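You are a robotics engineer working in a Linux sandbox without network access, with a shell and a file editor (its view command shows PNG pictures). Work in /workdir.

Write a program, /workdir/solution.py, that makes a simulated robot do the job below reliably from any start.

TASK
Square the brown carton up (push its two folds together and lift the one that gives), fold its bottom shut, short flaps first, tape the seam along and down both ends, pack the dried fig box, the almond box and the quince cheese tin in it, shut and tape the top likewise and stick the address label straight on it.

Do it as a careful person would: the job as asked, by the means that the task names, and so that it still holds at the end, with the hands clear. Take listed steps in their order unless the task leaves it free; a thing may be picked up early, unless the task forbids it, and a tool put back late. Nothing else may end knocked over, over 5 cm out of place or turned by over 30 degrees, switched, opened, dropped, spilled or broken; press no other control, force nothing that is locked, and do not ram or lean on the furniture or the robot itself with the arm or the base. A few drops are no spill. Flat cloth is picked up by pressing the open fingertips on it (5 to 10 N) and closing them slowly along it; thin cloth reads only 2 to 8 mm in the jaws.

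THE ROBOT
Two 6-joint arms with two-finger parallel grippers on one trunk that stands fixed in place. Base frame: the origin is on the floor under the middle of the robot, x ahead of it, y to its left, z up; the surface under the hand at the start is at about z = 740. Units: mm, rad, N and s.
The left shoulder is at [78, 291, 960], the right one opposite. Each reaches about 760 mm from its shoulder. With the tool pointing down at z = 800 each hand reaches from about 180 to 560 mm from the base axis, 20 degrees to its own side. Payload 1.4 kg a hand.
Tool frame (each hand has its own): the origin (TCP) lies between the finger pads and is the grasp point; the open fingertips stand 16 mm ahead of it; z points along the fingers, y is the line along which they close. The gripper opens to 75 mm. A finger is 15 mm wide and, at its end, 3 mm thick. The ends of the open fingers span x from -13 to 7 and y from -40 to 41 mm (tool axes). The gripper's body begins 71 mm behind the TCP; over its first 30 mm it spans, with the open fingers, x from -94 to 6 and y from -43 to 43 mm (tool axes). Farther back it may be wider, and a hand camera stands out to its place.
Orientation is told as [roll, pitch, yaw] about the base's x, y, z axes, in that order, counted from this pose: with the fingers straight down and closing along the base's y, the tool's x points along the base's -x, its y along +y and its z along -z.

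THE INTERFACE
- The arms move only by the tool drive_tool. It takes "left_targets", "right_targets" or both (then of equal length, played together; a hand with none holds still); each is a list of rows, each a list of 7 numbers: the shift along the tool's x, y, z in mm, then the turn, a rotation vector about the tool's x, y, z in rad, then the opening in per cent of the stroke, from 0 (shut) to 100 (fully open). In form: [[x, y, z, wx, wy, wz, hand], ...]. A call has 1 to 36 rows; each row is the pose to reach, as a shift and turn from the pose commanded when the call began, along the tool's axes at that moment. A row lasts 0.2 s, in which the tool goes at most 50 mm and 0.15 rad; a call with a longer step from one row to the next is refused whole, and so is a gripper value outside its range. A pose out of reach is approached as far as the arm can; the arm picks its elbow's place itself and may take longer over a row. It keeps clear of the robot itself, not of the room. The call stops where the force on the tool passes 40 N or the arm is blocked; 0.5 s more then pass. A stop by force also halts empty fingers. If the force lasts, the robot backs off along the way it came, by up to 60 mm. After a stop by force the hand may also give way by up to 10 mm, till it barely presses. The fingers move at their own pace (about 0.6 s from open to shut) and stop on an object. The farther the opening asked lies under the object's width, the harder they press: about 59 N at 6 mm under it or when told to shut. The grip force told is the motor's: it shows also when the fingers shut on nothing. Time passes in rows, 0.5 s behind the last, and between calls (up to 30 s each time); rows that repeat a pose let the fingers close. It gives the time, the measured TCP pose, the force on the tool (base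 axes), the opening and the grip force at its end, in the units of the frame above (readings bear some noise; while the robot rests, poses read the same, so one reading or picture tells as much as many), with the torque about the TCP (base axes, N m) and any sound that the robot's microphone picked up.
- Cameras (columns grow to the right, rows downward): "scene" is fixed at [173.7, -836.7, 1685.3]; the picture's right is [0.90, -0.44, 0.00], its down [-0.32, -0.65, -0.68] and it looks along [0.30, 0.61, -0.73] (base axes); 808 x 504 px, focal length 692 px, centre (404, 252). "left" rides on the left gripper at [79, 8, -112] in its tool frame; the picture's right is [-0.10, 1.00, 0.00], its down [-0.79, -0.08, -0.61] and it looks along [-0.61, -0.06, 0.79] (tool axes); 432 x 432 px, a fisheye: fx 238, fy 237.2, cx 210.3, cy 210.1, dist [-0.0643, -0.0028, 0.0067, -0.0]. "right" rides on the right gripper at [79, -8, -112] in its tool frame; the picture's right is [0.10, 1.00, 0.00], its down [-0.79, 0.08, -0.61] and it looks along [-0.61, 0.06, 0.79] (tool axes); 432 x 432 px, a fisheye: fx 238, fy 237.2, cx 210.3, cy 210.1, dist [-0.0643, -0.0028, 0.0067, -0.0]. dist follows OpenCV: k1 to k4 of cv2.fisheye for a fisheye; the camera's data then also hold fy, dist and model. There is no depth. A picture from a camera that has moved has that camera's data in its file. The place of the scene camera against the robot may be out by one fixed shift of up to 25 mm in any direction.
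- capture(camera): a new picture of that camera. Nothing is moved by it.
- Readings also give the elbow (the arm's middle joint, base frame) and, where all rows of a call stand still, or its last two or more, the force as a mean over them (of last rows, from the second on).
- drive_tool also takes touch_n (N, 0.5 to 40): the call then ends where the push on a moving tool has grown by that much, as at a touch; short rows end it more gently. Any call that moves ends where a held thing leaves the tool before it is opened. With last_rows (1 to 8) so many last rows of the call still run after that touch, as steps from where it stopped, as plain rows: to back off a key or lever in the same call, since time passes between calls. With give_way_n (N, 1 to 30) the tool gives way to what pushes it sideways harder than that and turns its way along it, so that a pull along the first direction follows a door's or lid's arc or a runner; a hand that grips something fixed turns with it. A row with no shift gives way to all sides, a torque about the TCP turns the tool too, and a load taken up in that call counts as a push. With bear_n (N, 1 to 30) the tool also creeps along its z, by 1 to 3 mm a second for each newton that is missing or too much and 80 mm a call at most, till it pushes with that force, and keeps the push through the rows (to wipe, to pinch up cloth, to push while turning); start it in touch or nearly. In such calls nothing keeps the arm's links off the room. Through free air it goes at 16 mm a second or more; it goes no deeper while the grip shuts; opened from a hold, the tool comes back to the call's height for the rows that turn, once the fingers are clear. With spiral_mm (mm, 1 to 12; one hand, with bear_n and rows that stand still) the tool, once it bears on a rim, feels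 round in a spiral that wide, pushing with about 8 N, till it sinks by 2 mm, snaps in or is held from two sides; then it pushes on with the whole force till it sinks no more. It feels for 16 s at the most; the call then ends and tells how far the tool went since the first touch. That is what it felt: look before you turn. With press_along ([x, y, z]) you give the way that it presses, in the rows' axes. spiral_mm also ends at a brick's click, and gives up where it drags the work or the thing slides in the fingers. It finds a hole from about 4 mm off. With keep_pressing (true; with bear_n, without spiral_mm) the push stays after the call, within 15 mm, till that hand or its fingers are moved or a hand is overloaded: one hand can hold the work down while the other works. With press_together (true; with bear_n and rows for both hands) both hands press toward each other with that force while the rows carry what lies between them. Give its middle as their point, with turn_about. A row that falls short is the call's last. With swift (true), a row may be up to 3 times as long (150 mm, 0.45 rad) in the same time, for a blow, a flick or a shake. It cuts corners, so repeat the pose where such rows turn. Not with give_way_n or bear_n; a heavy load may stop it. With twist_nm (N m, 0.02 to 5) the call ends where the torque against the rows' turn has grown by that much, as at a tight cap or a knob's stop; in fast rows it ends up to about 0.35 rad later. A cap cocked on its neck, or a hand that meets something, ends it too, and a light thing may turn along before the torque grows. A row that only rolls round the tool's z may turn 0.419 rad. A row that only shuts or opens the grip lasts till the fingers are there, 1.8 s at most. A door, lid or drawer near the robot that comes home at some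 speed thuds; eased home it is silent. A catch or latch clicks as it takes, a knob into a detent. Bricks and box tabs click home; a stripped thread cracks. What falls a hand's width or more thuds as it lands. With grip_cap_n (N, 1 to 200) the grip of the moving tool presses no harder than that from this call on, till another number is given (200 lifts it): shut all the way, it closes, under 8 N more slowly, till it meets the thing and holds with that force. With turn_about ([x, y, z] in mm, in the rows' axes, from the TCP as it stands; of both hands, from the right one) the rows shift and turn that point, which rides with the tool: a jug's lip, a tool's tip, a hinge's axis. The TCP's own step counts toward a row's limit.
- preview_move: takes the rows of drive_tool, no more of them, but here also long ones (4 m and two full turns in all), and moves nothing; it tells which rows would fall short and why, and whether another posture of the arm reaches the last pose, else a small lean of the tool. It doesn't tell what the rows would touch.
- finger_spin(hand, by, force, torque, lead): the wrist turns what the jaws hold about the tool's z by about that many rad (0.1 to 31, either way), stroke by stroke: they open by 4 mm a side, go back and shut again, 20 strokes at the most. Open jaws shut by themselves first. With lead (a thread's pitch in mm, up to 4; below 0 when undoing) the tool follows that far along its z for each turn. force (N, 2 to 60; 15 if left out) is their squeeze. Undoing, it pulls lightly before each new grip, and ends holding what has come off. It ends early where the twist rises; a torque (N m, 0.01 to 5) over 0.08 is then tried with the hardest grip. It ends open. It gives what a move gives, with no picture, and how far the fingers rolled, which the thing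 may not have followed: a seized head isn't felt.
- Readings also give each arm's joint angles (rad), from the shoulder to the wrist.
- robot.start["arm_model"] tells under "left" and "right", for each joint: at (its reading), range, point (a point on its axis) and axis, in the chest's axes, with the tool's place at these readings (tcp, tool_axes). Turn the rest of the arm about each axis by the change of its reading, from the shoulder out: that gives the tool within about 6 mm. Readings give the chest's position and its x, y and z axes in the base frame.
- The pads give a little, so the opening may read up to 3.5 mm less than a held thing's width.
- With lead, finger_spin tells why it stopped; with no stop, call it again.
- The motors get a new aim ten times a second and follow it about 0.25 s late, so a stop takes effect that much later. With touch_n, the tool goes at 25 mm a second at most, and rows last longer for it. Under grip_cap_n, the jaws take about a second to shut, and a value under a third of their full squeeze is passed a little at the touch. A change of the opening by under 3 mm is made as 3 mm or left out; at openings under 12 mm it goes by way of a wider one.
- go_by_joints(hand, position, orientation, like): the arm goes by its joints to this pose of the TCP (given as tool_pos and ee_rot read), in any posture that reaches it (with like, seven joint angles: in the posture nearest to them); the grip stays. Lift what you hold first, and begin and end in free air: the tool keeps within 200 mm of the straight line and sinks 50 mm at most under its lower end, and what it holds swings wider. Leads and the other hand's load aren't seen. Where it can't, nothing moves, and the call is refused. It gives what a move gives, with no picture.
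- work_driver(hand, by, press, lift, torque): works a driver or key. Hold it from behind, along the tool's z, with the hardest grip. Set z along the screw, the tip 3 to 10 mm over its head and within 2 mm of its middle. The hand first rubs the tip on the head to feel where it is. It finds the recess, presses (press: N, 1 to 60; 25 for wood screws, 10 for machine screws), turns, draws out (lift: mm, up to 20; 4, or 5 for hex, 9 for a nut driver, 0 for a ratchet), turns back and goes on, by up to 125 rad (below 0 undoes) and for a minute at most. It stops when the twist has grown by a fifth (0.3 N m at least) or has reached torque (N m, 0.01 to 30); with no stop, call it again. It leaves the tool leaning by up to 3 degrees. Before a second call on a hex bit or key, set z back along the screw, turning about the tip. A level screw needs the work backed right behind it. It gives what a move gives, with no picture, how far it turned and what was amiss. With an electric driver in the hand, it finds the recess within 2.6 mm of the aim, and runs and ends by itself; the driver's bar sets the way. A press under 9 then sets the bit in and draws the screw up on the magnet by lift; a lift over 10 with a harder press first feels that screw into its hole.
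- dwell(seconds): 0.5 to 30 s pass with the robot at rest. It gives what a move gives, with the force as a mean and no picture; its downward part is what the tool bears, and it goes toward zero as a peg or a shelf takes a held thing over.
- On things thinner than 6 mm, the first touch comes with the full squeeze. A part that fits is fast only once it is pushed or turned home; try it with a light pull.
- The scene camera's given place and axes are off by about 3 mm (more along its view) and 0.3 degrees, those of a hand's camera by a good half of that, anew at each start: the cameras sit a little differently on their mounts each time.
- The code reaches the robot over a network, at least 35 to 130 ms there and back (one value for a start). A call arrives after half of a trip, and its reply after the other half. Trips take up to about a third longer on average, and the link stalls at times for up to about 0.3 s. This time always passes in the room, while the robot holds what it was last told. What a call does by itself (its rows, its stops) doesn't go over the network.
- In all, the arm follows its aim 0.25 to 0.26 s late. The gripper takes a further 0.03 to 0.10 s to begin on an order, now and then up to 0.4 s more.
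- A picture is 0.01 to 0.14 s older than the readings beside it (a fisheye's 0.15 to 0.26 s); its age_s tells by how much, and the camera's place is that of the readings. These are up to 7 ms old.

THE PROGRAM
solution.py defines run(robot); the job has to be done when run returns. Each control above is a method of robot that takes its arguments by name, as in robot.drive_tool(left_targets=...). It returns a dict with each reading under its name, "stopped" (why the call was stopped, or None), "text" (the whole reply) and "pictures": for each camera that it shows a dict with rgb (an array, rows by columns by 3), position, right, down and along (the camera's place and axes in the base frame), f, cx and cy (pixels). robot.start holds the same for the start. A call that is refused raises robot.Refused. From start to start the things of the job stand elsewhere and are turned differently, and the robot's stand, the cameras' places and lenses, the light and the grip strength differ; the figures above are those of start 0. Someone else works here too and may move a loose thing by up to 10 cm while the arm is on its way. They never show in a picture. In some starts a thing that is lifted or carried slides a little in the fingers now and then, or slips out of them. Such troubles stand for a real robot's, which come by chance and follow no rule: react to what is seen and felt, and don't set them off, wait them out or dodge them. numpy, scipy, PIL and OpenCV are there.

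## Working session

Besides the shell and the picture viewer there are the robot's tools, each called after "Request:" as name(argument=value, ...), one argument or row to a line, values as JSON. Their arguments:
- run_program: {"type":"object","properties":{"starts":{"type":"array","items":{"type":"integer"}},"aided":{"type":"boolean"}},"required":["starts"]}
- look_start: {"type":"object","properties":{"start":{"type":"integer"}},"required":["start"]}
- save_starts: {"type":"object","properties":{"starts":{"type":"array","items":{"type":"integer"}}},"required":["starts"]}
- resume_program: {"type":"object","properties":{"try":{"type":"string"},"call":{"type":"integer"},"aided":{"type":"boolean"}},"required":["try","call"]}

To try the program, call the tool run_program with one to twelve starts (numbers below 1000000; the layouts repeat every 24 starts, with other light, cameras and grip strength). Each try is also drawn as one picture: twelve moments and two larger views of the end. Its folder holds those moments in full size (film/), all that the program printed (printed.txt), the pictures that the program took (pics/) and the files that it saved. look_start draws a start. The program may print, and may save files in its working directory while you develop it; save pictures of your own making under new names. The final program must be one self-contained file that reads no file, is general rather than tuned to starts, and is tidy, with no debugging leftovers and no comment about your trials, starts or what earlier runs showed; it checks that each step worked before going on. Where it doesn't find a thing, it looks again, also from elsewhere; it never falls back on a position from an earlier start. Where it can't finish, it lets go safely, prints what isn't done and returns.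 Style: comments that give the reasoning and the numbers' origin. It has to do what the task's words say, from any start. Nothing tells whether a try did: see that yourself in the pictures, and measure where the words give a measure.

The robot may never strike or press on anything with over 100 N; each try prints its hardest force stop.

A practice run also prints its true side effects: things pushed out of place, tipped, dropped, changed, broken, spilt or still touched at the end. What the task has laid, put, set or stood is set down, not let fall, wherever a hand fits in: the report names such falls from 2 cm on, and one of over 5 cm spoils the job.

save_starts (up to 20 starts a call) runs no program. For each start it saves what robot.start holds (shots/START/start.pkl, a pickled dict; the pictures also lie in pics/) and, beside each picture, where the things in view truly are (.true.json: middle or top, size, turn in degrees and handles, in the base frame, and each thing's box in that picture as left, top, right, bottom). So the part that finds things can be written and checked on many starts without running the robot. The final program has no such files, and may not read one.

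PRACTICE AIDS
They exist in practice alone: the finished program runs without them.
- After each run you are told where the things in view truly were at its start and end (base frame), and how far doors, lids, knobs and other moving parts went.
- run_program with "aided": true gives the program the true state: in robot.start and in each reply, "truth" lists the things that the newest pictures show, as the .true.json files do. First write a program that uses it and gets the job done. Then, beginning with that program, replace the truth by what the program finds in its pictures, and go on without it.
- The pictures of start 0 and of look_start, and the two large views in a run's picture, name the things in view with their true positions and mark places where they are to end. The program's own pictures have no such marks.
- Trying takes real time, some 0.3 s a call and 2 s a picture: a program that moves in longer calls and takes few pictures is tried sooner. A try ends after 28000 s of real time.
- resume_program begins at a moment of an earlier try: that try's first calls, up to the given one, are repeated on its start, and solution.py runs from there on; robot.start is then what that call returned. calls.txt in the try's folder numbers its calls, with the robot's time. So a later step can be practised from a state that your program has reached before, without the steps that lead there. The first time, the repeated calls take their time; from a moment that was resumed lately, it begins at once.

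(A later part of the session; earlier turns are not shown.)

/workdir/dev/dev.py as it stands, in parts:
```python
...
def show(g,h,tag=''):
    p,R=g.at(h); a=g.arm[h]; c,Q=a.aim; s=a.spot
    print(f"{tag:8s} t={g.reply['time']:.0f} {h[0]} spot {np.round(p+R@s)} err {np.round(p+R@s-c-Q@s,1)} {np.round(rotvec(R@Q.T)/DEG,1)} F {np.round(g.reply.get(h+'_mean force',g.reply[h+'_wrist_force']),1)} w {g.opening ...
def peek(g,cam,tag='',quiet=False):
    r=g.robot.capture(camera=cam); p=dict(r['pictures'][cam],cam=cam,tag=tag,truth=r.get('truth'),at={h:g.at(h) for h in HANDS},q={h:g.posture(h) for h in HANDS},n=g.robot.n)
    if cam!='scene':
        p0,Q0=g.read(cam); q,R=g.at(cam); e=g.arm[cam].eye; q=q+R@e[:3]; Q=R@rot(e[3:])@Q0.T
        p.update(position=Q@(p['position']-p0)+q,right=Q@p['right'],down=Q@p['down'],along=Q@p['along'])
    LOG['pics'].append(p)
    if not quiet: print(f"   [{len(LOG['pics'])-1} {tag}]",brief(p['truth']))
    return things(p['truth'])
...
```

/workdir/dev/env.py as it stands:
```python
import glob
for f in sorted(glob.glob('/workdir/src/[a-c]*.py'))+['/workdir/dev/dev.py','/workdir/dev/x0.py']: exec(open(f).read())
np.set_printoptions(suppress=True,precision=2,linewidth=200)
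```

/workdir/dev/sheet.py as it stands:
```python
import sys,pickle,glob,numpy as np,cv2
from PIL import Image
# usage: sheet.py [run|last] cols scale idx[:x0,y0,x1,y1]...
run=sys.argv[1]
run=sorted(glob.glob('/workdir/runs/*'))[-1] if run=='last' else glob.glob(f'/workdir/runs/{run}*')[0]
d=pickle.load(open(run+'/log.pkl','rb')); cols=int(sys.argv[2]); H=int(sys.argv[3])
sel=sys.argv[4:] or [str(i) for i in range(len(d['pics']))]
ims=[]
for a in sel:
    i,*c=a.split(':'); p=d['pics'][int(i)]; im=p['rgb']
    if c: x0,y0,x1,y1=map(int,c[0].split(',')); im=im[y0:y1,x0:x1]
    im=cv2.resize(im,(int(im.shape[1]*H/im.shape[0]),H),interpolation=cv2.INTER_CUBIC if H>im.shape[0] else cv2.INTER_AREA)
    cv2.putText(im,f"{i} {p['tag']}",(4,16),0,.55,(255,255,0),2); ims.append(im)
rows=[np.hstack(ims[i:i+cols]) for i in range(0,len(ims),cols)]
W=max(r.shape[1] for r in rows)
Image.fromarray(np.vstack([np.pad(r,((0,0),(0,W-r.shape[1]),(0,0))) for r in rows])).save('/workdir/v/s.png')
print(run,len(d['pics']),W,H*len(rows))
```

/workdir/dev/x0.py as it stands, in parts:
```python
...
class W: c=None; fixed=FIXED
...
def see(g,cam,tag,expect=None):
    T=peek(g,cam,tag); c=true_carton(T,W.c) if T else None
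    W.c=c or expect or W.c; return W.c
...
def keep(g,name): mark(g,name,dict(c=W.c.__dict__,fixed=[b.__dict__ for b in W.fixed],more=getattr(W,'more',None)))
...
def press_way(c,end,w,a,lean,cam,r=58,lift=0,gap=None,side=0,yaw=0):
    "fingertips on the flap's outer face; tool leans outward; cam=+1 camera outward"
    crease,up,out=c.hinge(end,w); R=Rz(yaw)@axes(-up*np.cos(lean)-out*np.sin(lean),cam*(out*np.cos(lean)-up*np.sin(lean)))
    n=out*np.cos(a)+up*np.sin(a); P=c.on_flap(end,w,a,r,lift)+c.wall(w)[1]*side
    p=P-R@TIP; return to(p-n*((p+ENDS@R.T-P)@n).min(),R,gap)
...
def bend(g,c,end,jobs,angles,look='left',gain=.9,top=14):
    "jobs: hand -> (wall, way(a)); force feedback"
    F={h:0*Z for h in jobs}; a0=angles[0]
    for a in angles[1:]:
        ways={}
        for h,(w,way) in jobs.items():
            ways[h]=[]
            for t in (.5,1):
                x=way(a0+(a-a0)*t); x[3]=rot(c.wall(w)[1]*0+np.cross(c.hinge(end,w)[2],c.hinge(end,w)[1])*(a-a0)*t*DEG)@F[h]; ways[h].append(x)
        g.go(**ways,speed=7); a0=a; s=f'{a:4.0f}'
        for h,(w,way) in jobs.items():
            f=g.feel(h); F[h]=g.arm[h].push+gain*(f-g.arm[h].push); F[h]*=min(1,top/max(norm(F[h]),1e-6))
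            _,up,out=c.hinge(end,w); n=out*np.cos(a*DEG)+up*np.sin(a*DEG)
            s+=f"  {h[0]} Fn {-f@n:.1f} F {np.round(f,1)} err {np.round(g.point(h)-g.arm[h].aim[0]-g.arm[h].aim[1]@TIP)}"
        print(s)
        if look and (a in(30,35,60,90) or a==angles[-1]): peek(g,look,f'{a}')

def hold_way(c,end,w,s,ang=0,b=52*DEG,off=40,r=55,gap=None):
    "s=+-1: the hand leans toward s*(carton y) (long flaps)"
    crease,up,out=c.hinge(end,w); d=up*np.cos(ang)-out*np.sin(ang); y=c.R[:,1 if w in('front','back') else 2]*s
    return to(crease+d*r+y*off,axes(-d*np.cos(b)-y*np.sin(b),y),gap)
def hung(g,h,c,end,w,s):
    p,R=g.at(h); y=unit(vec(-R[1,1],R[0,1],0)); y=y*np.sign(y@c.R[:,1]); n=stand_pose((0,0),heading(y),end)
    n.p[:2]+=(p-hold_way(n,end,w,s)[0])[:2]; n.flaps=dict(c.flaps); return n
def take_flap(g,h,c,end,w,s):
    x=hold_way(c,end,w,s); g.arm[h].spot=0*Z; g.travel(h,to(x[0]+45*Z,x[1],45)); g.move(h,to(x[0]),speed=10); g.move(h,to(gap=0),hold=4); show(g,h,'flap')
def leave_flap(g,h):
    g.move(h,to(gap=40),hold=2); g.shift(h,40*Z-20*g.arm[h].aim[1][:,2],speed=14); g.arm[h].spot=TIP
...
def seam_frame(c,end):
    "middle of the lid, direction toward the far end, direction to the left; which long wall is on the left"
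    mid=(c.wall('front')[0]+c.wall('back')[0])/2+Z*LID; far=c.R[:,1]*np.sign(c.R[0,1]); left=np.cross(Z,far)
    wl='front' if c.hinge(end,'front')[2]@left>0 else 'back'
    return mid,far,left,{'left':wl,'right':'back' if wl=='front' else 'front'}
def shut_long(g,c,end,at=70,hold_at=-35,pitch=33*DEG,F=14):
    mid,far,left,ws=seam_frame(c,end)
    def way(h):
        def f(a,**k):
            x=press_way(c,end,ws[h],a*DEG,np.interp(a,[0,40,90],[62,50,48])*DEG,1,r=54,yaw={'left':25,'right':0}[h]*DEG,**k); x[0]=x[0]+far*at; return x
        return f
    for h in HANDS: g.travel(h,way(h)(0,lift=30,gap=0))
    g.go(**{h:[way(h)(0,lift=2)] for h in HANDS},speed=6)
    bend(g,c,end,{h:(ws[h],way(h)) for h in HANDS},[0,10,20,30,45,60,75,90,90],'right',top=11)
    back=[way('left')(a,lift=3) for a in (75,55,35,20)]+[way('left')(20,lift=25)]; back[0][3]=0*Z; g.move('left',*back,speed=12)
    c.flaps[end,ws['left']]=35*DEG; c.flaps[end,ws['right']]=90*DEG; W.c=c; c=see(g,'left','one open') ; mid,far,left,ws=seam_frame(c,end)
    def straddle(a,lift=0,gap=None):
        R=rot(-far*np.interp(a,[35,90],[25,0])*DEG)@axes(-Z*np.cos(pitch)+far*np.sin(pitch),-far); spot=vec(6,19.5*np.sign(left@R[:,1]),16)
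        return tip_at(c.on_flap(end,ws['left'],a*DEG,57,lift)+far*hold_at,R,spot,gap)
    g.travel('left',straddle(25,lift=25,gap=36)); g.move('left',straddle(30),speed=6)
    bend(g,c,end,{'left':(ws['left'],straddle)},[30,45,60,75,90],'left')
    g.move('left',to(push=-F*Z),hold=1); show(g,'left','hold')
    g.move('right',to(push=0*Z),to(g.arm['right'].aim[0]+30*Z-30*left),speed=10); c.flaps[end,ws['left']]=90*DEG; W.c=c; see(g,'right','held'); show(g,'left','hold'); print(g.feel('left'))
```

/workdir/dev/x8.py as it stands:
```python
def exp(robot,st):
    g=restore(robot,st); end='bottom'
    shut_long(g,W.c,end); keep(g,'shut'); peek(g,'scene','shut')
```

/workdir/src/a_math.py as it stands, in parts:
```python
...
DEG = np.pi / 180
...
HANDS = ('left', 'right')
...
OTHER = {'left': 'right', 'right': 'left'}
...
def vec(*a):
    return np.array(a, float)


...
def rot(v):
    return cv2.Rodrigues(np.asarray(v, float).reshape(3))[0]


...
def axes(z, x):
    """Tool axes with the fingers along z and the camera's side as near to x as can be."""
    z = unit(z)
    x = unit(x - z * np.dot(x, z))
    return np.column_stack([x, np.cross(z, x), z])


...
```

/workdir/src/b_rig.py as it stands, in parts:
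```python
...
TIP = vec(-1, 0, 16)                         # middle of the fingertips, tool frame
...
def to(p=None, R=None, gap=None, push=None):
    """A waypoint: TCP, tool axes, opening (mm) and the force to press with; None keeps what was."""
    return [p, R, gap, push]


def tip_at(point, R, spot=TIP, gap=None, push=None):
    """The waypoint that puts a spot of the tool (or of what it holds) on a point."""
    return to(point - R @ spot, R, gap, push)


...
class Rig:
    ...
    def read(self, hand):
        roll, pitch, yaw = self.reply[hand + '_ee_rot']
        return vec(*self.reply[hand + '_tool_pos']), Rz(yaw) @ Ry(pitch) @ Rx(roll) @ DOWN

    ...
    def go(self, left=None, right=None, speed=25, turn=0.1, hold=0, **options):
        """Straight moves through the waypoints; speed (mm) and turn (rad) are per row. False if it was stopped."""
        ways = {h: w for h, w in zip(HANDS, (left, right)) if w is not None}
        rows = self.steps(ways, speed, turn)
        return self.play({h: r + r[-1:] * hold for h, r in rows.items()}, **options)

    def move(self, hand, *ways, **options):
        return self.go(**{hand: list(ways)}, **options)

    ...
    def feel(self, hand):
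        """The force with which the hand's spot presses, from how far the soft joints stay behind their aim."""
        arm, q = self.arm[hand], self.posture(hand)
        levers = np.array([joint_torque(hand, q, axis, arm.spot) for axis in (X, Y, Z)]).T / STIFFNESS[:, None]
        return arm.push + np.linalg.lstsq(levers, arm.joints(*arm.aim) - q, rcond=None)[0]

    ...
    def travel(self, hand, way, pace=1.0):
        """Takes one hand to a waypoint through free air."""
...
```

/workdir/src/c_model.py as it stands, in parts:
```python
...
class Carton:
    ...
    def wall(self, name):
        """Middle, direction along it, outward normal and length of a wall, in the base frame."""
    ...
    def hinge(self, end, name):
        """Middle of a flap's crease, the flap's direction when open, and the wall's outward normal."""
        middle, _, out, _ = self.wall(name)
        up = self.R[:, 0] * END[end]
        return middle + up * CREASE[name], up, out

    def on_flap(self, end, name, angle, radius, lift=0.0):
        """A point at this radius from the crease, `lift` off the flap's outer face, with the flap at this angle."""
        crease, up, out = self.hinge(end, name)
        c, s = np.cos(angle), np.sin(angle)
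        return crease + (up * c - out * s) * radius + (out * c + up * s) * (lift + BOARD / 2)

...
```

```bash
cd /workdir && dev/L 130; python3 dev/sheet.py last 4 300
```

```text
  10  l Fn 1.3 F [-0.5 -1.3  0.5] err [ 5.  9. -7.]  r Fn 1.2 F [0.3 1.2 0.2] err [-1. -6. -6.]
  20  l Fn 2.8 F [-1.6 -2.5  0. ] err [ 8. 10. -3.]  r Fn 3.5 F [ 1.   3.4 -0.5] err [ -0. -11.  -6.]
  30  l Fn 6.1 F [-1.7 -5.5 -2.4] err [ 9. 14.  4.]  r Fn 5.9 F [ 1.7  5.9 -1.2] err [ -3. -13.  -8.]
   [0 30] bB=17 fB=14 lB=89 rB=94 bT=3 fT=0 rT=-0 rw=87 c=[441  35 871] x[ 0.  0. -1.] y[-0.95  0.33 -0.  ]
  45  l Fn 7.9 F [-2.3 -7.  -3.9] err [10. 14. -2.]  r Fn 5.8 F [ 2.4  6.9 -0.9] err [-10. -13. -19.]
  60  l Fn 2.2 F [-1.5 -2.1 -1.1] err [-15. -11. -16.]  r Fn 0.3 F [0.6 2.7 1.2] err [ -7.  12. -12.]
   [1 60] bB=38 fB=1 lB=89 rB=94 bT=2 fT=-1 rT=-0 rw=87 c=[454  88 871] x[-0. -0. -1.] y[-0.96  0.27  0.  ]
  75  l Fn -1.8 F [-0.   1.5  1.5] err [-19.  -9. -16.]  r Fn -0.0 F [0.  0.2 0.1] err [ 0. 16. 10.]
  90  l Fn -2.3 F [-0.4  1.6  2.3] err [-1.  0. -5.]  r Fn -0.2 F [-0.1 -0.2  0.2] err [-3.  4.  1.]
   [2 90] bB=38 fB=1 lB=89 rB=94 bT=1 fT=-1 rT=-0 rw=87 c=[456  88 871] x[ 0. -0. -1.] y[-0.97  0.25 -0.  ]
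  90  l Fn -3.2 F [-0.4  2.   3.2] err [-1.  1. -5.]  r Fn -0.4 F [-0.3 -0.8  0.4] err [-2.  3.  0.]
   [3 90] bB=38 fB=1 lB=89 rB=94 bT=1 fT=-1 rT=-0 rw=87 c=[456  88 871] x[ 0. -0. -1.] y[-0.97  0.25 -0.  ]
   [4 one open] bB=36 fB=1 lB=89 rB=94 bT=0 fT=-1 rT=-0 rw=87 c=[456  88 871] x[ 0. -0. -1.] y[-0.97  0.25 -0.  ]
  45  l Fn 1.2 F [ 0.1 -0.8 -0.9] err [2. 4. 2.]
  60  l Fn 1.5 F [ 0.1 -0.5 -1.5] err [3. 1. 2.]
   [5 60] bB=58 fB=1 lB=89 rB=94 bT=-0 fT=1 rT=-0 rw=87 c=[435  95 871] x[ 0. -0. -1.] y[-0.99  0.17 -0.  ]
  75  l Fn 2.5 F [ 0.  -0.5 -2.4] err [3. 1. 4.]
  90  l Fn 4.0 F [ 0.6 -0.2 -4. ] err [3. 1. 5.]
   [6 90] bB=84 fB=1 lB=89 rB=94 bT=-0 fT=1 lT=0 rw=87 c=[435  95 871] x[-0.  0. -1.] y[-0.99  0.17  0.  ]
hold     t=264 l spot [433.  95. 926.] err [-0.9  1.3 -6.1] [ 1.1  0.2 -0.6] F [ 1.  -0.7 14.1] w 36.0
   [7 held] bB=90 fB=1 lB=91 rB=94 bT=1 fT=0 lT=0 rw=87 c=[435  96 871] x[-0. -0. -1.] y[-0.99  0.17  0.  ]
hold     t=266 l spot [433.  95. 926.] err [-0.8  1.4 -6.1] [ 1.2  0.2 -0.5] F [ 0.5 -0.1 13.1] w 36.0
[ -1.5   -0.1  -11.71]
== mark shut call 137 t=266
   [8 shut] bB=90 fB=1 lB=91 rB=94 fT=0 lT=0 rT=-0 rw=87 c=[435  97 871] x[-0.  0. -1.] y[-0.99  0.17  0.  ]
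/workdir/runs/036_start6 9 1200 900
```

```bash
cd /workdir
python3 - <<'E'
s=open('dev/x0.py').read()
s=s[:s.index('def shut_long')]
s+='''
def brace_way(c,end,w,yaw,lift=0,gap=None):
    x=press_way(c,end,w,0,62*DEG,1,r=-12,lift=lift,gap=gap,yaw=yaw); return x
def shut_long(g,c,end,at=70,hold_at=-35,pitch=33*DEG,F=14):
    mid,far,left,ws=seam_frame(c,end); yaw={'left':20*DEG,'right':0}
    def way(h,at=0):
        def f(a,**k):
            x=press_way(c,end,ws[h],a*DEG,np.interp(a,[0,45,90],[62,40,25 if at==0 else 45])*DEG,1,r=56,yaw=yaw[h],**k); x[0]=x[0]+far*at; return x
        return f
    for h in HANDS:
        o=OTHER[h]
        g.travel(o,brace_way(c,end,ws[o],yaw[o],25,0 if o=='left' else 60)); g.travel(h,way(h)(0,lift=25,gap=0))
        g.go(**{h:[way(h)(0,lift=2)],o:[brace_way(c,end,ws[o],yaw[o])]},speed=6)
        bend(g,c,end,{h:(ws[h],way(h)),o:(ws[o],lambda a:brace_way(c,end,ws[o],yaw[o]))},[0,10,20,30,45,60,75,90],'right',top=11)
        back=[way(h)(a,lift=3) for a in (75,60,45)]+[way(h)(35,lift=25)]; back[0][3]=0*Z; b=brace_way(c,end,ws[o],yaw[o]); b[3]=0*Z
        g.go(**{h:back,o:[b,b,b,brace_way(c,end,ws[o],yaw[o],25)]},speed=12); c.flaps[end,ws[h]]=50*DEG; W.c=c; c=see(g,h,'pre'); mid,far,left,ws=seam_frame(c,end)
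    h='right'; w=way(h,at); g.travel(h,w(45,lift=25,gap=0)); g.move(h,w(45),speed=6); bend(g,c,end,{h:(ws[h],w)},[45,60,75,90,90],h)
    c.flaps[end,ws[h]]=90*DEG; W.c=c
    def straddle(a,lift=0,gap=None):
        R=rot(-far*np.interp(a,[45,90],[20,0])*DEG)@axes(-Z*np.cos(pitch)+far*np.sin(pitch),-far); spot=vec(6,19.5*np.sign(left@R[:,1]),16)
        return tip_at(c.on_flap(end,ws['left'],a*DEG,57,lift)+far*hold_at,R,spot,gap)
    g.travel('left',straddle(40,lift=25,gap=36)); g.move('left',straddle(45),speed=6)
    bend(g,c,end,{'left':(ws['left'],straddle)},[45,60,75,90],'left')
    g.move('left',to(push=-F*Z),hold=1); show(g,'left','hold')
    g.move('right',to(push=0*Z),to(g.arm['right'].aim[0]+30*Z-30*left),speed=10); c.flaps[end,ws['left']]=90*DEG; W.c=c; see(g,'right','held'); show(g,'left','hold'); print(g.feel('left'))
'''
s=s.replace("x[3]=rot(c.wall(w)[1]*0+np.cross(c.hinge(end,w)[2],c.hinge(end,w)[1])*(a-a0)*t*DEG)@F[h]","x[3]=rot(np.cross(c.hinge(end,w)[2],c.hinge(end,w)[1])*(a-a0)*t*DEG*(h==next(iter(jobs))))@F[h]")
open('dev/x0.py','w').write(s)
E
dev/B dev/x8.py 035 shorts | grep -v Fn
```

```text
   !! t=0 apart 20 reach {'r': 0.09} obst {'r': 159}
   !! t=47 apart 10 reach {'l': 0.96} obst {'l': 205}
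   !! t=49 apart 8 reach {'l': 0.97} obst {'l': 198}
   !! t=50 apart 11 reach {'l': 0.97} obst {'l': 198}
   !! t=53 apart 11 reach {'r': 0.74} obst {'r': 201}
[ 2.08 -2.36  1.44]
== mark shut call 35 t=54resume 035_start6 call 109
```

Request:
resume_program(
  try="035_start6",
  call=109,
  aided=true,
)

```text
start 6: the program ran to its end; ended at 289 s after 50 calls; force stops 0; side effects: parcel front bottom is still touched; picture: runs/037_start6/film.png
truly, at the start (base frame, mm): dried fig box middle [353.0, 113.0, 758.0], turned -84.0 degrees; brown carton inside top [440.0, -55.0, 818.0], turned -90.0 degrees; almond box middle [417.0, 288.0, 757.0], turned -80.0 degrees; quince cheese tin middle [385.0, -385.0, 762.0], turned -90.0 degrees; address label middle [595.0, 200.0, 815.0], turned -90.0 degrees; brown carton back bottom flap middle [396.0, -205.0, 751.0], turned to 0.0 degrees (shut 90.0, open 0.0); brown carton right bottom flap middle [400.0, -235.0, 744.0], turned to -0.0 degrees (shut 90.0, open 0.0); brown carton back wall middle [490.0, -205.0, 751.0], turned to 178.0 degrees (shut 90.0, open 0.0); brown carton front bottom flap middle [396.0, -55.0, 742.0], turned to 0.0 degrees (shut 90.0, open 0.0); brown carton right wall middle [490.0, -235.0, 744.0], turned to 2.0 degrees (shut 90.0, open 0.0); brown carton left bottom flap middle [400.0, -25.0, 748.0], turned to 0.0 degrees (shut 90.0, open 0.0); brown carton left wall middle [490.0, -25.0, 748.0], turned to 2.0 degrees (shut 90.0, open 0.0); brown carton back top flap middle [584.0, -205.0, 751.0], turned to 0.0 degrees (shut 90.0, open 0.0); brown carton right top flap middle [580.0, -235.0, 744.0], turned to -0.0 degrees (shut 90.0, open 0.0); label feeder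 middle [621.0, 200.0, 777.0], turned -90.0 degrees; brown carton front top flap middle [584.0, -55.0, 742.0], turned to 0.0 degrees (shut 90.0, open 0.0)
truly, at the end (base frame, mm): brown carton middle [459.0, -38.0, 871.0], turned -14.0 degrees; dried fig box middle [418.0, 396.0, 758.0], turned 10.0 degrees; brown carton inside top [478.0, 37.0, 921.0], turned -14.0 degrees; almond box middle [417.0, 288.0, 757.0], turned -80.0 degrees; quince cheese tin middle [385.0, -386.0, 762.0], turned -91.0 degrees; address label middle [595.0, 200.0, 815.0], turned -90.0 degrees; brown carton left bottom flap middle [412.0, 53.0, 920.0], turned to 94.7 degrees (shut 90.0, open 0.0); brown carton front bottom flap middle [468.0, -1.0, 927.0], turned to 90.6 degrees (shut 90.0, open 0.0); brown carton left wall middle [375.0, 63.0, 871.0], turned to 89.0 degrees (shut 90.0, open 0.0); brown carton right bottom flap middle [546.0, 21.0, 921.0], turned to 93.3 degrees (shut 90.0, open 0.0); brown carton back bottom flap middle [498.0, 109.0, 965.0], turned to 3.2 degrees (shut 90.0, open 0.0); brown carton back wall middle [499.0, 111.0, 871.0], turned to 91.0 degrees (shut 90.0, open 0.0); brown carton right wall middle [583.0, 11.0, 871.0], turned to 89.0 degrees (shut 90.0, open 0.0); brown carton left top flap middle [375.0, 63.0, 781.0], turned to -0.1 degrees (shut 90.0, open 0.0); brown carton front top flap middle [460.0, -34.0, 778.0], turned to 4.6 degrees (shut 90.0, open 0.0); brown carton back top flap middle [499.0, 111.0, 778.0], turned to 0.4 degrees (shut 90.0, open 0.0)
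truly, parts that move: brown carton back bottom flap turns from 90 (shut) to 0 (open) degrees: 0 at the start, -3.4 to 16.8 on the way, 3.2 at the end; brown carton right bottom flap turns from 90 (shut) to 0 (open) degrees: -0 at the start, -0 to 93.9 on the way, 93.3 at the end; brown carton back wall turns from 90 (shut) to 0 (open) degrees: 178 at the start, 90.8 to 178 on the way, 91 at the end; brown carton front bottom flap turns from 90 (shut) to 0 (open) degrees: 0 at the start, -0.3 to 90.6 on the way, 90.6 at the end; brown carton right wall turns from 90 (shut) to 0 (open) degrees: 2 at the start, 2 to 89.2 on the way, 89 at the end; brown carton left bottom flap turns from 90 (shut) to 0 (open) degrees: 0 at the start, 0 to 94.7 on the way, 94.7 at the end; brown carton left wall turns from 90 (shut) to 0 (open) degrees: 2 at the start, 2 to 89.2 on the way, 89 at the end; brown carton back top flap turns from 90 (shut) to 0 (open) degrees: 0 at the start, -0.1 to 3.2 on the way, 0.4 at the end
```

```bash
cd /workdir && dev/L 130; cat dev/t1.py dev/search_tape.py
```

```text
  10  l Fn 1.2 F [-0.6 -1.1  0.3] err [ 4.  7. -5.]  r Fn -0.7 F [-0.3 -0.6  0.7] err [-0. -1. -3.]
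  20  l Fn 2.1 F [-0.7 -1.9 -0.8] err [3. 3. 2.]  r Fn -0.7 F [-0.  -0.2  1.3] err [-2. -3. -6.]
  30  l Fn 3.9 F [-1.5 -3.4 -1.4] err [ 6. 10. -2.]  r Fn -1.0 F [-0.   0.2  2.3] err [-2. -4. -7.]
   [0 30] bB=0 fB=1 lB=89 rB=94 fT=0 lT=0 rT=-0 rw=87 c=[441  34 888] x[ 0.09  0.25 -0.96] y[-0.94  0.34 -0.  ]
  45  l Fn 6.5 F [-2.7 -6.3 -2.4] err [12. 20. -5.]  r Fn -0.5 F [0.4 1.8 2.6] err [-1. -6. -8.]
  60  l Fn 10.2 F [-3.5 -9.5 -5.9] err [13. 22.  2.]  r Fn 0.6 F [1.7 5.1 2.3] err [ -2. -11. -11.]
   [1 60] bB=0 fB=6 lB=89 rB=93 fT=5 lT=0 rT=-0 rw=87 c=[441  26 888] x[ 0.1   0.28 -0.95] y[-0.93  0.36  0.  ]
  75  l Fn 13.9 F [ -3.7 -11.8 -11.1] err [15. 26.  6.]  r Fn 0.1 F [3.  8.8 2.4] err [ -3. -12. -13.]
  90  l Fn 13.9 F [ -3.6 -11.5 -13.9] err [22. 33. 12.]  r Fn -3.3 F [ 3.3 10.4  3.3] err [ -2.  -8. -11.]
   [2 90] bB=17 fB=1 lB=89 rB=93 fT=13 lT=-0 rT=2 rw=87 c=[445  24 880] x[ 0.08  0.2  -0.98] y[-0.93  0.37  0.  ]
   [3 pre] bB=3 fB=1 lB=89 rB=93 bT=0 fT=2 lT=-0 rT=1 rw=87 c=[444  35 883] x[ 0.06  0.16 -0.98] y[-0.94  0.34 -0.  ]
  10  r Fn -1.5 F [-0.6 -1.4  0.3] err [-0. -0. -3.]  l Fn -0.5 F [-0.   0.3  0.6] err [ 0.  1. -3.]
  20  r Fn 0.7 F [0.4 0.7 0.5] err [-2. -6. -6.]  l Fn -0.5 F [-0.5  0.3  0.8] err [ 2.  2. -1.]
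  30  r Fn 2.1 F [0.7 2.2 0. ] err [-0. -7. -5.]  l Fn 0.6 F [-1.1 -1.1  0.8] err [ 2.  7. -3.]
   [4 30] bB=3 fB=6 lB=89 rB=93 bT=-0 fT=1 lT=-0 rT=1 rw=87 c=[443  31 874] x[-0.01 -0.03 -1.  ] y[-0.94  0.35 -0.  ]
  45  r Fn 4.6 F [ 1.7  4.9 -0.7] err [ -6. -15. -12.]  l Fn 1.5 F [-1.9 -3.4  0.9] err [ 4. 12. -5.]
  60  r Fn 5.1 F [3.1 7.3 0. ] err [-17. -22. -24.]  l Fn 1.2 F [-3.2 -5.7  1.1] err [ 8. 13. -4.]
   [5 60] bB=6 fB=6 lB=89 rB=93 bT=3 fT=1 lT=-0 rT=1 rw=87 c=[445  44 871] x[-0. -0. -1.] y[-0.92  0.4   0.  ]
  75  r Fn 7.2 F [ 4.6 10.8 -2.4] err [-14. -25. -15.]  l Fn 0.1 F [-4.8 -8.3  0.7] err [12. 15. -3.]
  90  r Fn 9.5 F [ 5.9 14.  -7. ] err [-14. -29.  -8.]  l Fn -2.4 F [ -6.3 -10.9   0.3] err [10. 14. -2.]
   [6 90] bB=12 fB=15 lB=89 rB=93 bT=3 fT=-1 lT=-0 rT=1 rw=87 c=[449  50 871] x[-0.  0. -1.] y[-0.91  0.42  0.  ]
   [7 pre] bB=3 fB=3 lB=89 rB=93 bT=1 fT=0 lT=-0 rT=1 rw=87 c=[445  41 871] x[-0. -0. -1.] y[-0.92  0.4   0.  ]
  60  r Fn 6.7 F [ 2.1  1.8 -6.3] err [ 6.  8. 35.]
   [8 60] bB=3 fB=29 lB=89 rB=93 bT=3 fT=-0 lT=-0 rT=1 rw=89 c=[480  44 871] x[-0. -0. -1.] y[-0.97  0.24  0.  ]
  75  r Fn 8.2 F [ 1.3  0.8 -8.1] err [ 7.  2. 13.]
  90  r Fn 10.0 F [ -0.   -0.4 -10. ] err [ 7. -0. 12.]
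   [9 90] bB=3 fB=71 lB=89 rB=93 bT=1 fT=1 lT=-0 rT=1 rw=89 c=[479  42 871] x[ 0.  0. -1.] y[-0.97  0.24 -0.  ]
  90  r Fn 10.5 F [ -1.   -0.5 -10.5] err [5. 0. 7.]
   [10 90] bB=3 fB=79 lB=89 rB=93 bT=0 fT=2 lT=-0 rT=1 rw=89 c=[479  40 871] x[ 0. -0. -1.] y[-0.97  0.24 -0.  ]
  60  l Fn -0.4 F [-0.2  0.2  0.4] err [-1.  1. -2.]
   [11 60] bB=3 fB=84 lB=89 rB=93 fT=4 lT=-0 rT=1 rw=89 c=[478  39 871] x[-0.  0. -1.] y[-0.97  0.24  0.  ]
  75  l Fn 0.1 F [ 0.3 -0.1 -0.1] err [-1.  0.  1.]
  90  l Fn 0.1 F [-0.  -0.1 -0.1] err [1. 0. 1.]
   [12 90] bB=3 fB=89 lB=90 rB=93 fT=5 lT=-0 rT=1 rw=89 c=[478  37 871] x[ 0.  0. -1.] y[-0.97  0.24  0.  ]
hold     t=286 l spot [422.  51. 927.] err [-2.6  1.2 -5.7] [ 0.3  0.8 -0.1] F [-0.2  0.4 14.1] w 35.9
   [13 held] bB=3 fB=91 lB=95 rB=93 bT=0 fT=5 lT=-0 rw=89 c=[478  37 871] x[ 0.  0. -1.] y[-0.97  0.24 -0.  ]
hold     t=289 l spot [422.  51. 927.] err [-2.6  1.2 -5.7] [ 0.3  0.8 -0.1] F [ 0.3  1.2 15.5] w 35.9
[ -0.57   0.56 -12.24]
== mark shut call 158 t=289
   [14 shut] bB=3 fB=91 lB=95 rB=93 bT=0 fT=5 lT=-0 rw=89 c=[478  37 871] x[ 0.  0. -1.] y[-0.97  0.24 -0.  ]
def exp(robot,st):
    g=dev_rig(robot,st,room); W.c=Carton(vec(490,-55,818.6),np.eye(3),FLAT); h='right'
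    pose=(vec(514,-466,769)+Rz(10*DEG)@vec(36.5,8,0),Rz(10*DEG)); g1=gun_grip(10*DEG,1,-105)
    gun_take(g,pose,g1)
    R=Rz(62*DEG); pose2=(vec(450,-510,769)-R@vec(-105,-25,0),R); gun_put(g,pose2,g1)
    T=peek(g,h,'put',True); print(T.get('red tape gun'),pose2[0])
    if 'red tape gun' in T: pose2=gun_truth(T); print(pose2[0])
    g2=gun_grip(8*DEG,-1,-80); gun_take(g,pose2,g2)
    T=level(150*DEG); p0=vec(560,-200,753+12.5)
    g.travel(h,roller_at(p0+Z*40,T,-10*DEG,g2)); show(g,h,'upright'); g.settle(h); show(g,h,'settled'); print(peek(g,'scene','up',True).get('red tape gun'))
    RL=axes(level(-60*DEG)*.5-Z,-level(-60*DEG)); tip=vec(440,-20,752)
    g.travel('left',tip_at(tip+Z*30,RL,gap=50)); g.move('left',tip_at(tip,RL),speed=5,hold=1); g.move('left',to(push=-15*Z),hold=1); show(g,'left','hold'); print(peek(g,'left','up',True).get('red tape gun'))
    mark(g,'ready',dict(g2=g2))
    g.move(h,roller_at(p0,T,-10*DEG,g2),speed=5,hold=1); show(g,h,'touch'); g.move(h,to(push=-8*Z),hold=2); show(g,h,'press')
    for s in (30,60,90,120):
        g.move(h,roller_at(p0+T*s,T,-10*DEG,g2),speed=5,hold=1); show(g,h,f'roll{s}'); print('      M',g.reply['right_moment'])
    T_=peek(g,'left','rolled',True); peek(g,'scene','rolled',True); print([v for k,v in T_.items() if 'tape' in k]); mark(g,'rolled',dict(g2=g2))
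exec(open('dev/env.py').read())
from itertools import product
ROLLER=vec(107,-61,0)
def gunR(T,th):
    d=-Z; u=np.cos(th)*d+np.sin(th)*T; v=np.sin(th)*d-np.cos(th)*T; return np.column_stack([u,v,np.cross(u,v)])
def grip(lam,cam,gu):
    return vec(gu,-25,0),axes(vec(np.sin(lam),0,-np.cos(lam)),cam*vec(-np.cos(lam),0,-np.sin(lam)))
def stations(top):
    a=108.6+12.5
    return [(-a,top-50,(-12,38)),(-a+4,top+8,(-45,38)),(0,top+12.5,(-80,38)),(a-4,top+8,(-90,-30)),(a,top-55,(-130,-52)),(a,top-55,(-30,0))]
def score(h,lam,cam,gu,tau,xy,top):
    gp,gR=grip(lam,cam,gu); T=level(tau); out=[];ths=[]
    for s,z,(lo,hi) in stations(top):
        th=np.linspace(lo,hi,7)*DEG; G=np.array([gunR(T,t) for t in th])
        p=vec(*xy,0)+T*s+Z*z+G@(gp-ROLLER); m=ik(h,p,G@gR)[1]; out.append(m.max()); ths.append(th[m.argmax()]/DEG)
    return min(out),out,ths
if __name__=='__main__':
  for h,cam in (('right',1),('right',-1),('left',1),('left',-1)):
    res=[]
    for lam,tau,x,y in product((-30,0,20,40,55,90),range(0,360,15),(400,470),(-200,-100,0,100)):
        a=score(h,lam*DEG,cam,-90,tau*DEG,(x,y),928); 
        if a[0]<-.1: continue
        b=score(h,lam*DEG,cam,-90,tau*DEG,(x,y),855); res.append((min(a[0],b[0]),lam,tau,x,y,*a[1],*a[2]))
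    print(h,cam,len(res)); seen={}
    for r in sorted(res)[::-1]:
        k=(r[1],r[3])
        if seen.get(k,0)<1: print(np.array(r[:5]),np.array(r[5:11]),np.round(r[11:])); seen[k]=seen.get(k,0)+1
```

```bash
cd /workdir
python3 - <<'E'
s=open('dev/x0.py').read()
s=s[:s.index('def brace_way')]
s=s.replace("def take_flap(g,h,c,end,w,s):\n    x=hold_way(c,end,w,s);","def take_flap(g,h,c,end,w,s,off=40):\n    x=hold_way(c,end,w,s,off=off);").replace("def hung(g,h,c,end,w,s):","def hung(g,h,c,end,w,s,off=40):").replace("(p-hold_way(n,end,w,s)[0])","(p-hold_way(n,end,w,s,off=off)[0])")
s+='''
def shut_long(g,c,end,at=68,hold_at=-35,pitch=33*DEG,F=14):
    mid,far,left,ws=seam_frame(c,end); yaw={'left':22*DEG,'right':0}; s=-np.sign(far@c.R[:,1])
    def way(h):
        def f(a,**k):
            x=press_way(c,end,ws[h],a*DEG,np.interp(a,[0,45,90],[62,42,25 if h=='right' else 42])*DEG,1,r=54,yaw=yaw[h],**k); x[0]=x[0]+far*at; return x
        return f
    take_flap(g,'left',c,end,ws['left'],s,-45); c=hung(g,'left',c,end,ws['left'],s,-45); W.c=c; mid,far,left,ws=seam_frame(c,end)
    h='right'; g.travel(h,way(h)(0,lift=25,gap=0)); g.move(h,way(h)(0,lift=2),speed=6)
    bend(g,c,end,{h:(ws[h],way(h))},[0,10,20,30,45,60,75,90,90],h,top=11); g.move(h,to(push=-14*Z),hold=1); show(g,h,'press'); c.flaps[end,ws[h]]=90*DEG
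    h='left'; leave_flap(g,h); see(g,h,'left off'); keep(g,'one')
    g.travel(h,way(h)(0,lift=25,gap=0)); g.move(h,way(h)(0,lift=2),speed=6)
    bend(g,c,end,{h:(ws[h],way(h))},[0,10,20,30,45,60,72],h,top=11)
    back=[way(h)(a,lift=3) for a in (60,45,35)]+[way(h)(25,lift=25)]; back[0][3]=0*Z; g.move(h,*back,speed=12); c.flaps[end,ws[h]]=40*DEG; W.c=c; c=see(g,h,'pre'); mid,far,left,ws=seam_frame(c,end)
    def straddle(a,lift=0,gap=None):
        R=rot(-far*np.interp(a,[35,90],[20,0])*DEG)@axes(-Z*np.cos(pitch)+far*np.sin(pitch),-far); spot=vec(6,19.5*np.sign(left@R[:,1]),16)
        return tip_at(c.on_flap(end,ws['left'],a*DEG,57,lift)+far*hold_at,R,spot,gap)
    g.travel('left',straddle(30,lift=25,gap=36)); g.move('left',straddle(35),speed=6)
    bend(g,c,end,{'left':(ws['left'],straddle)},[35,50,65,78,90],'left')
    g.move('left',to(push=-F*Z),hold=1); show(g,'left','hold')
    g.move('right',to(push=0*Z),to(g.arm['right'].aim[0]+30*Z-30*left),speed=10); c.flaps[end,ws['left']]=90*DEG; W.c=c; see(g,'right','held'); show(g,'left','hold'); print(g.feel('left'))
'''
open('dev/x0.py','w').write(s)
E
dev/B dev/x8.py 035 shorts | grep -v Fn
```

```text
   !! t=5 apart 151 reach {'r': 0.1} obst {'r': 195}
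   !! t=17 apart 18 reach {'r': -1.0} obst {'r': 197}
   !! t=18 apart 18 reach {'r': -1.0} obst {'r': 197}
   !! t=19 apart 18 reach {'r': -1.0} obst {'r': 197}
   !! t=21 apart 8 reach {'l': 1.26} obst {'l': 161}
   !! t=23 apart 11 reach {'l': 1.17} obst {'l': 174}
== mark one call 16 t=24
   !! t=31 apart 13 reach {'l': 0.5} obst {'l': 165}
   !! t=32 apart -8 reach {'l': 0.4} obst {'l': 172}
   !! t=33 apart -15 reach {'l': 0.44} obst {'l': 171}
   !! t=34 apart -18 reach {'l': 0.49} obst {'l': 163}
   !! t=35 apart -18 reach {'l': 0.39} obst {'l': 168}
   !! t=50 apart 14 reach {'r': -1.0} obst {'r': 197}
[ 2.05 -2.6   3.44]
== mark shut call 33 t=53resume 035_start6 call 109
```

```bash
cd /workdir && python3 - <<'E'
s=open('dev/x0.py').read()
s=s[:s.index('def shut_long')]
s+='''
def shut_long(g,c,end,at=68,hold_at=-35,pitch=33*DEG,F=14,twist=70):
    mid,far,left,ws=seam_frame(c,end); s=-np.sign(far@c.R[:,1])
    def way(at):
        def f(a,**k):
            x=press_way(c,end,ws['right'],a*DEG,np.interp(a,[0,45,90],[62,45,42])*DEG,1,r=54,**k); x[0]=x[0]+far*at; return x
        return f
    take_flap(g,'left',c,end,ws['left'],s); c=hung(g,'left',c,end,ws['left'],s); W.c=c; mid,far,left,ws=seam_frame(c,end)
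    h='right'; w=way(-5); g.travel(h,w(0,lift=25,gap=0)); g.move(h,w(0,lift=2),speed=6)
    bend(g,c,end,{h:(ws[h],w)},[0,10,20,30,45,60,75,90],h,top=11)
    back=[w(a,lift=3) for a in (75,60,48)]+[w(42,lift=18)]; back[0][3]=0*Z; w=way(at); g.move(h,*back,w(42,lift=18),w(48),speed=12)
    bend(g,c,end,{h:(ws[h],w)},[48,62,76,90],h,top=11); g.move(h,to(push=-12*Z),hold=1); show(g,h,'press'); c.flaps[end,ws[h]]=90*DEG; keep(g,'one')
    h='left'
    for a0 in (0,twist/2):
        g.move(h,*[hold_way(c,end,ws[h],s,a*DEG) for a in np.linspace(a0,a0+twist/2,5)],speed=7,turn=.08,hold=1); show(g,h,'twist'); peek(g,'right','twist')
    g.move(h,hold_way(c,end,ws[h],s,55*DEG),hold_way(c,end,ws[h],s,40*DEG),speed=9); g.move(h,to(gap=30),hold=2); g.move(h,hold_way(c,end,ws[h],s,40*DEG,r=105,off=55),speed=12); g.arm[h].spot=TIP
    c.flaps[end,ws[h]]=40*DEG; W.c=c; c=see(g,h,'pre'); mid,far,left,ws=seam_frame(c,end)
    def straddle(a,lift=0,gap=None):
        R=rot(-far*np.interp(a,[35,90],[20,0])*DEG)@axes(-Z*np.cos(pitch)+far*np.sin(pitch),-far); spot=vec(6,19.5*np.sign(left@R[:,1]),16)
        return tip_at(c.on_flap(end,ws['left'],a*DEG,57,lift)+far*hold_at,R,spot,gap)
    g.travel('left',straddle(30,lift=25,gap=36)); g.move('left',straddle(35),speed=6)
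    bend(g,c,end,{'left':(ws['left'],straddle)},[35,50,65,78,90],'left')
    g.move('left',to(push=-F*Z),hold=1); show(g,'left','hold')
    g.move('right',to(push=0*Z),to(g.arm['right'].aim[0]+30*Z-30*left),speed=10); c.flaps[end,ws['left']]=90*DEG; W.c=c; see(g,'right','held'); show(g,'left','hold'); print(g.feel('left'))
'''
open('dev/x0.py','w').write(s)
E
dev/B dev/x8.py 035 shorts | grep -v Fn
```

```text
   !! t=5 apart 153 reach {'r': 0.1} obst {'r': 208}
== mark one call 17 t=27
   !! t=44 apart 13 reach {'l': 0.96} obst {'l': 203}
   !! t=46 apart 13 reach {'l': 0.97} obst {'l': 197}
   !! t=47 apart 14 reach {'l': 0.98} obst {'l': 197}
   !! t=49 apart 14 reach {'r': 0.66} obst {'r': 201}
[ 2.05 -2.61  3.43]
== mark shut call 30 t=52resume 035_start6 call 109
```

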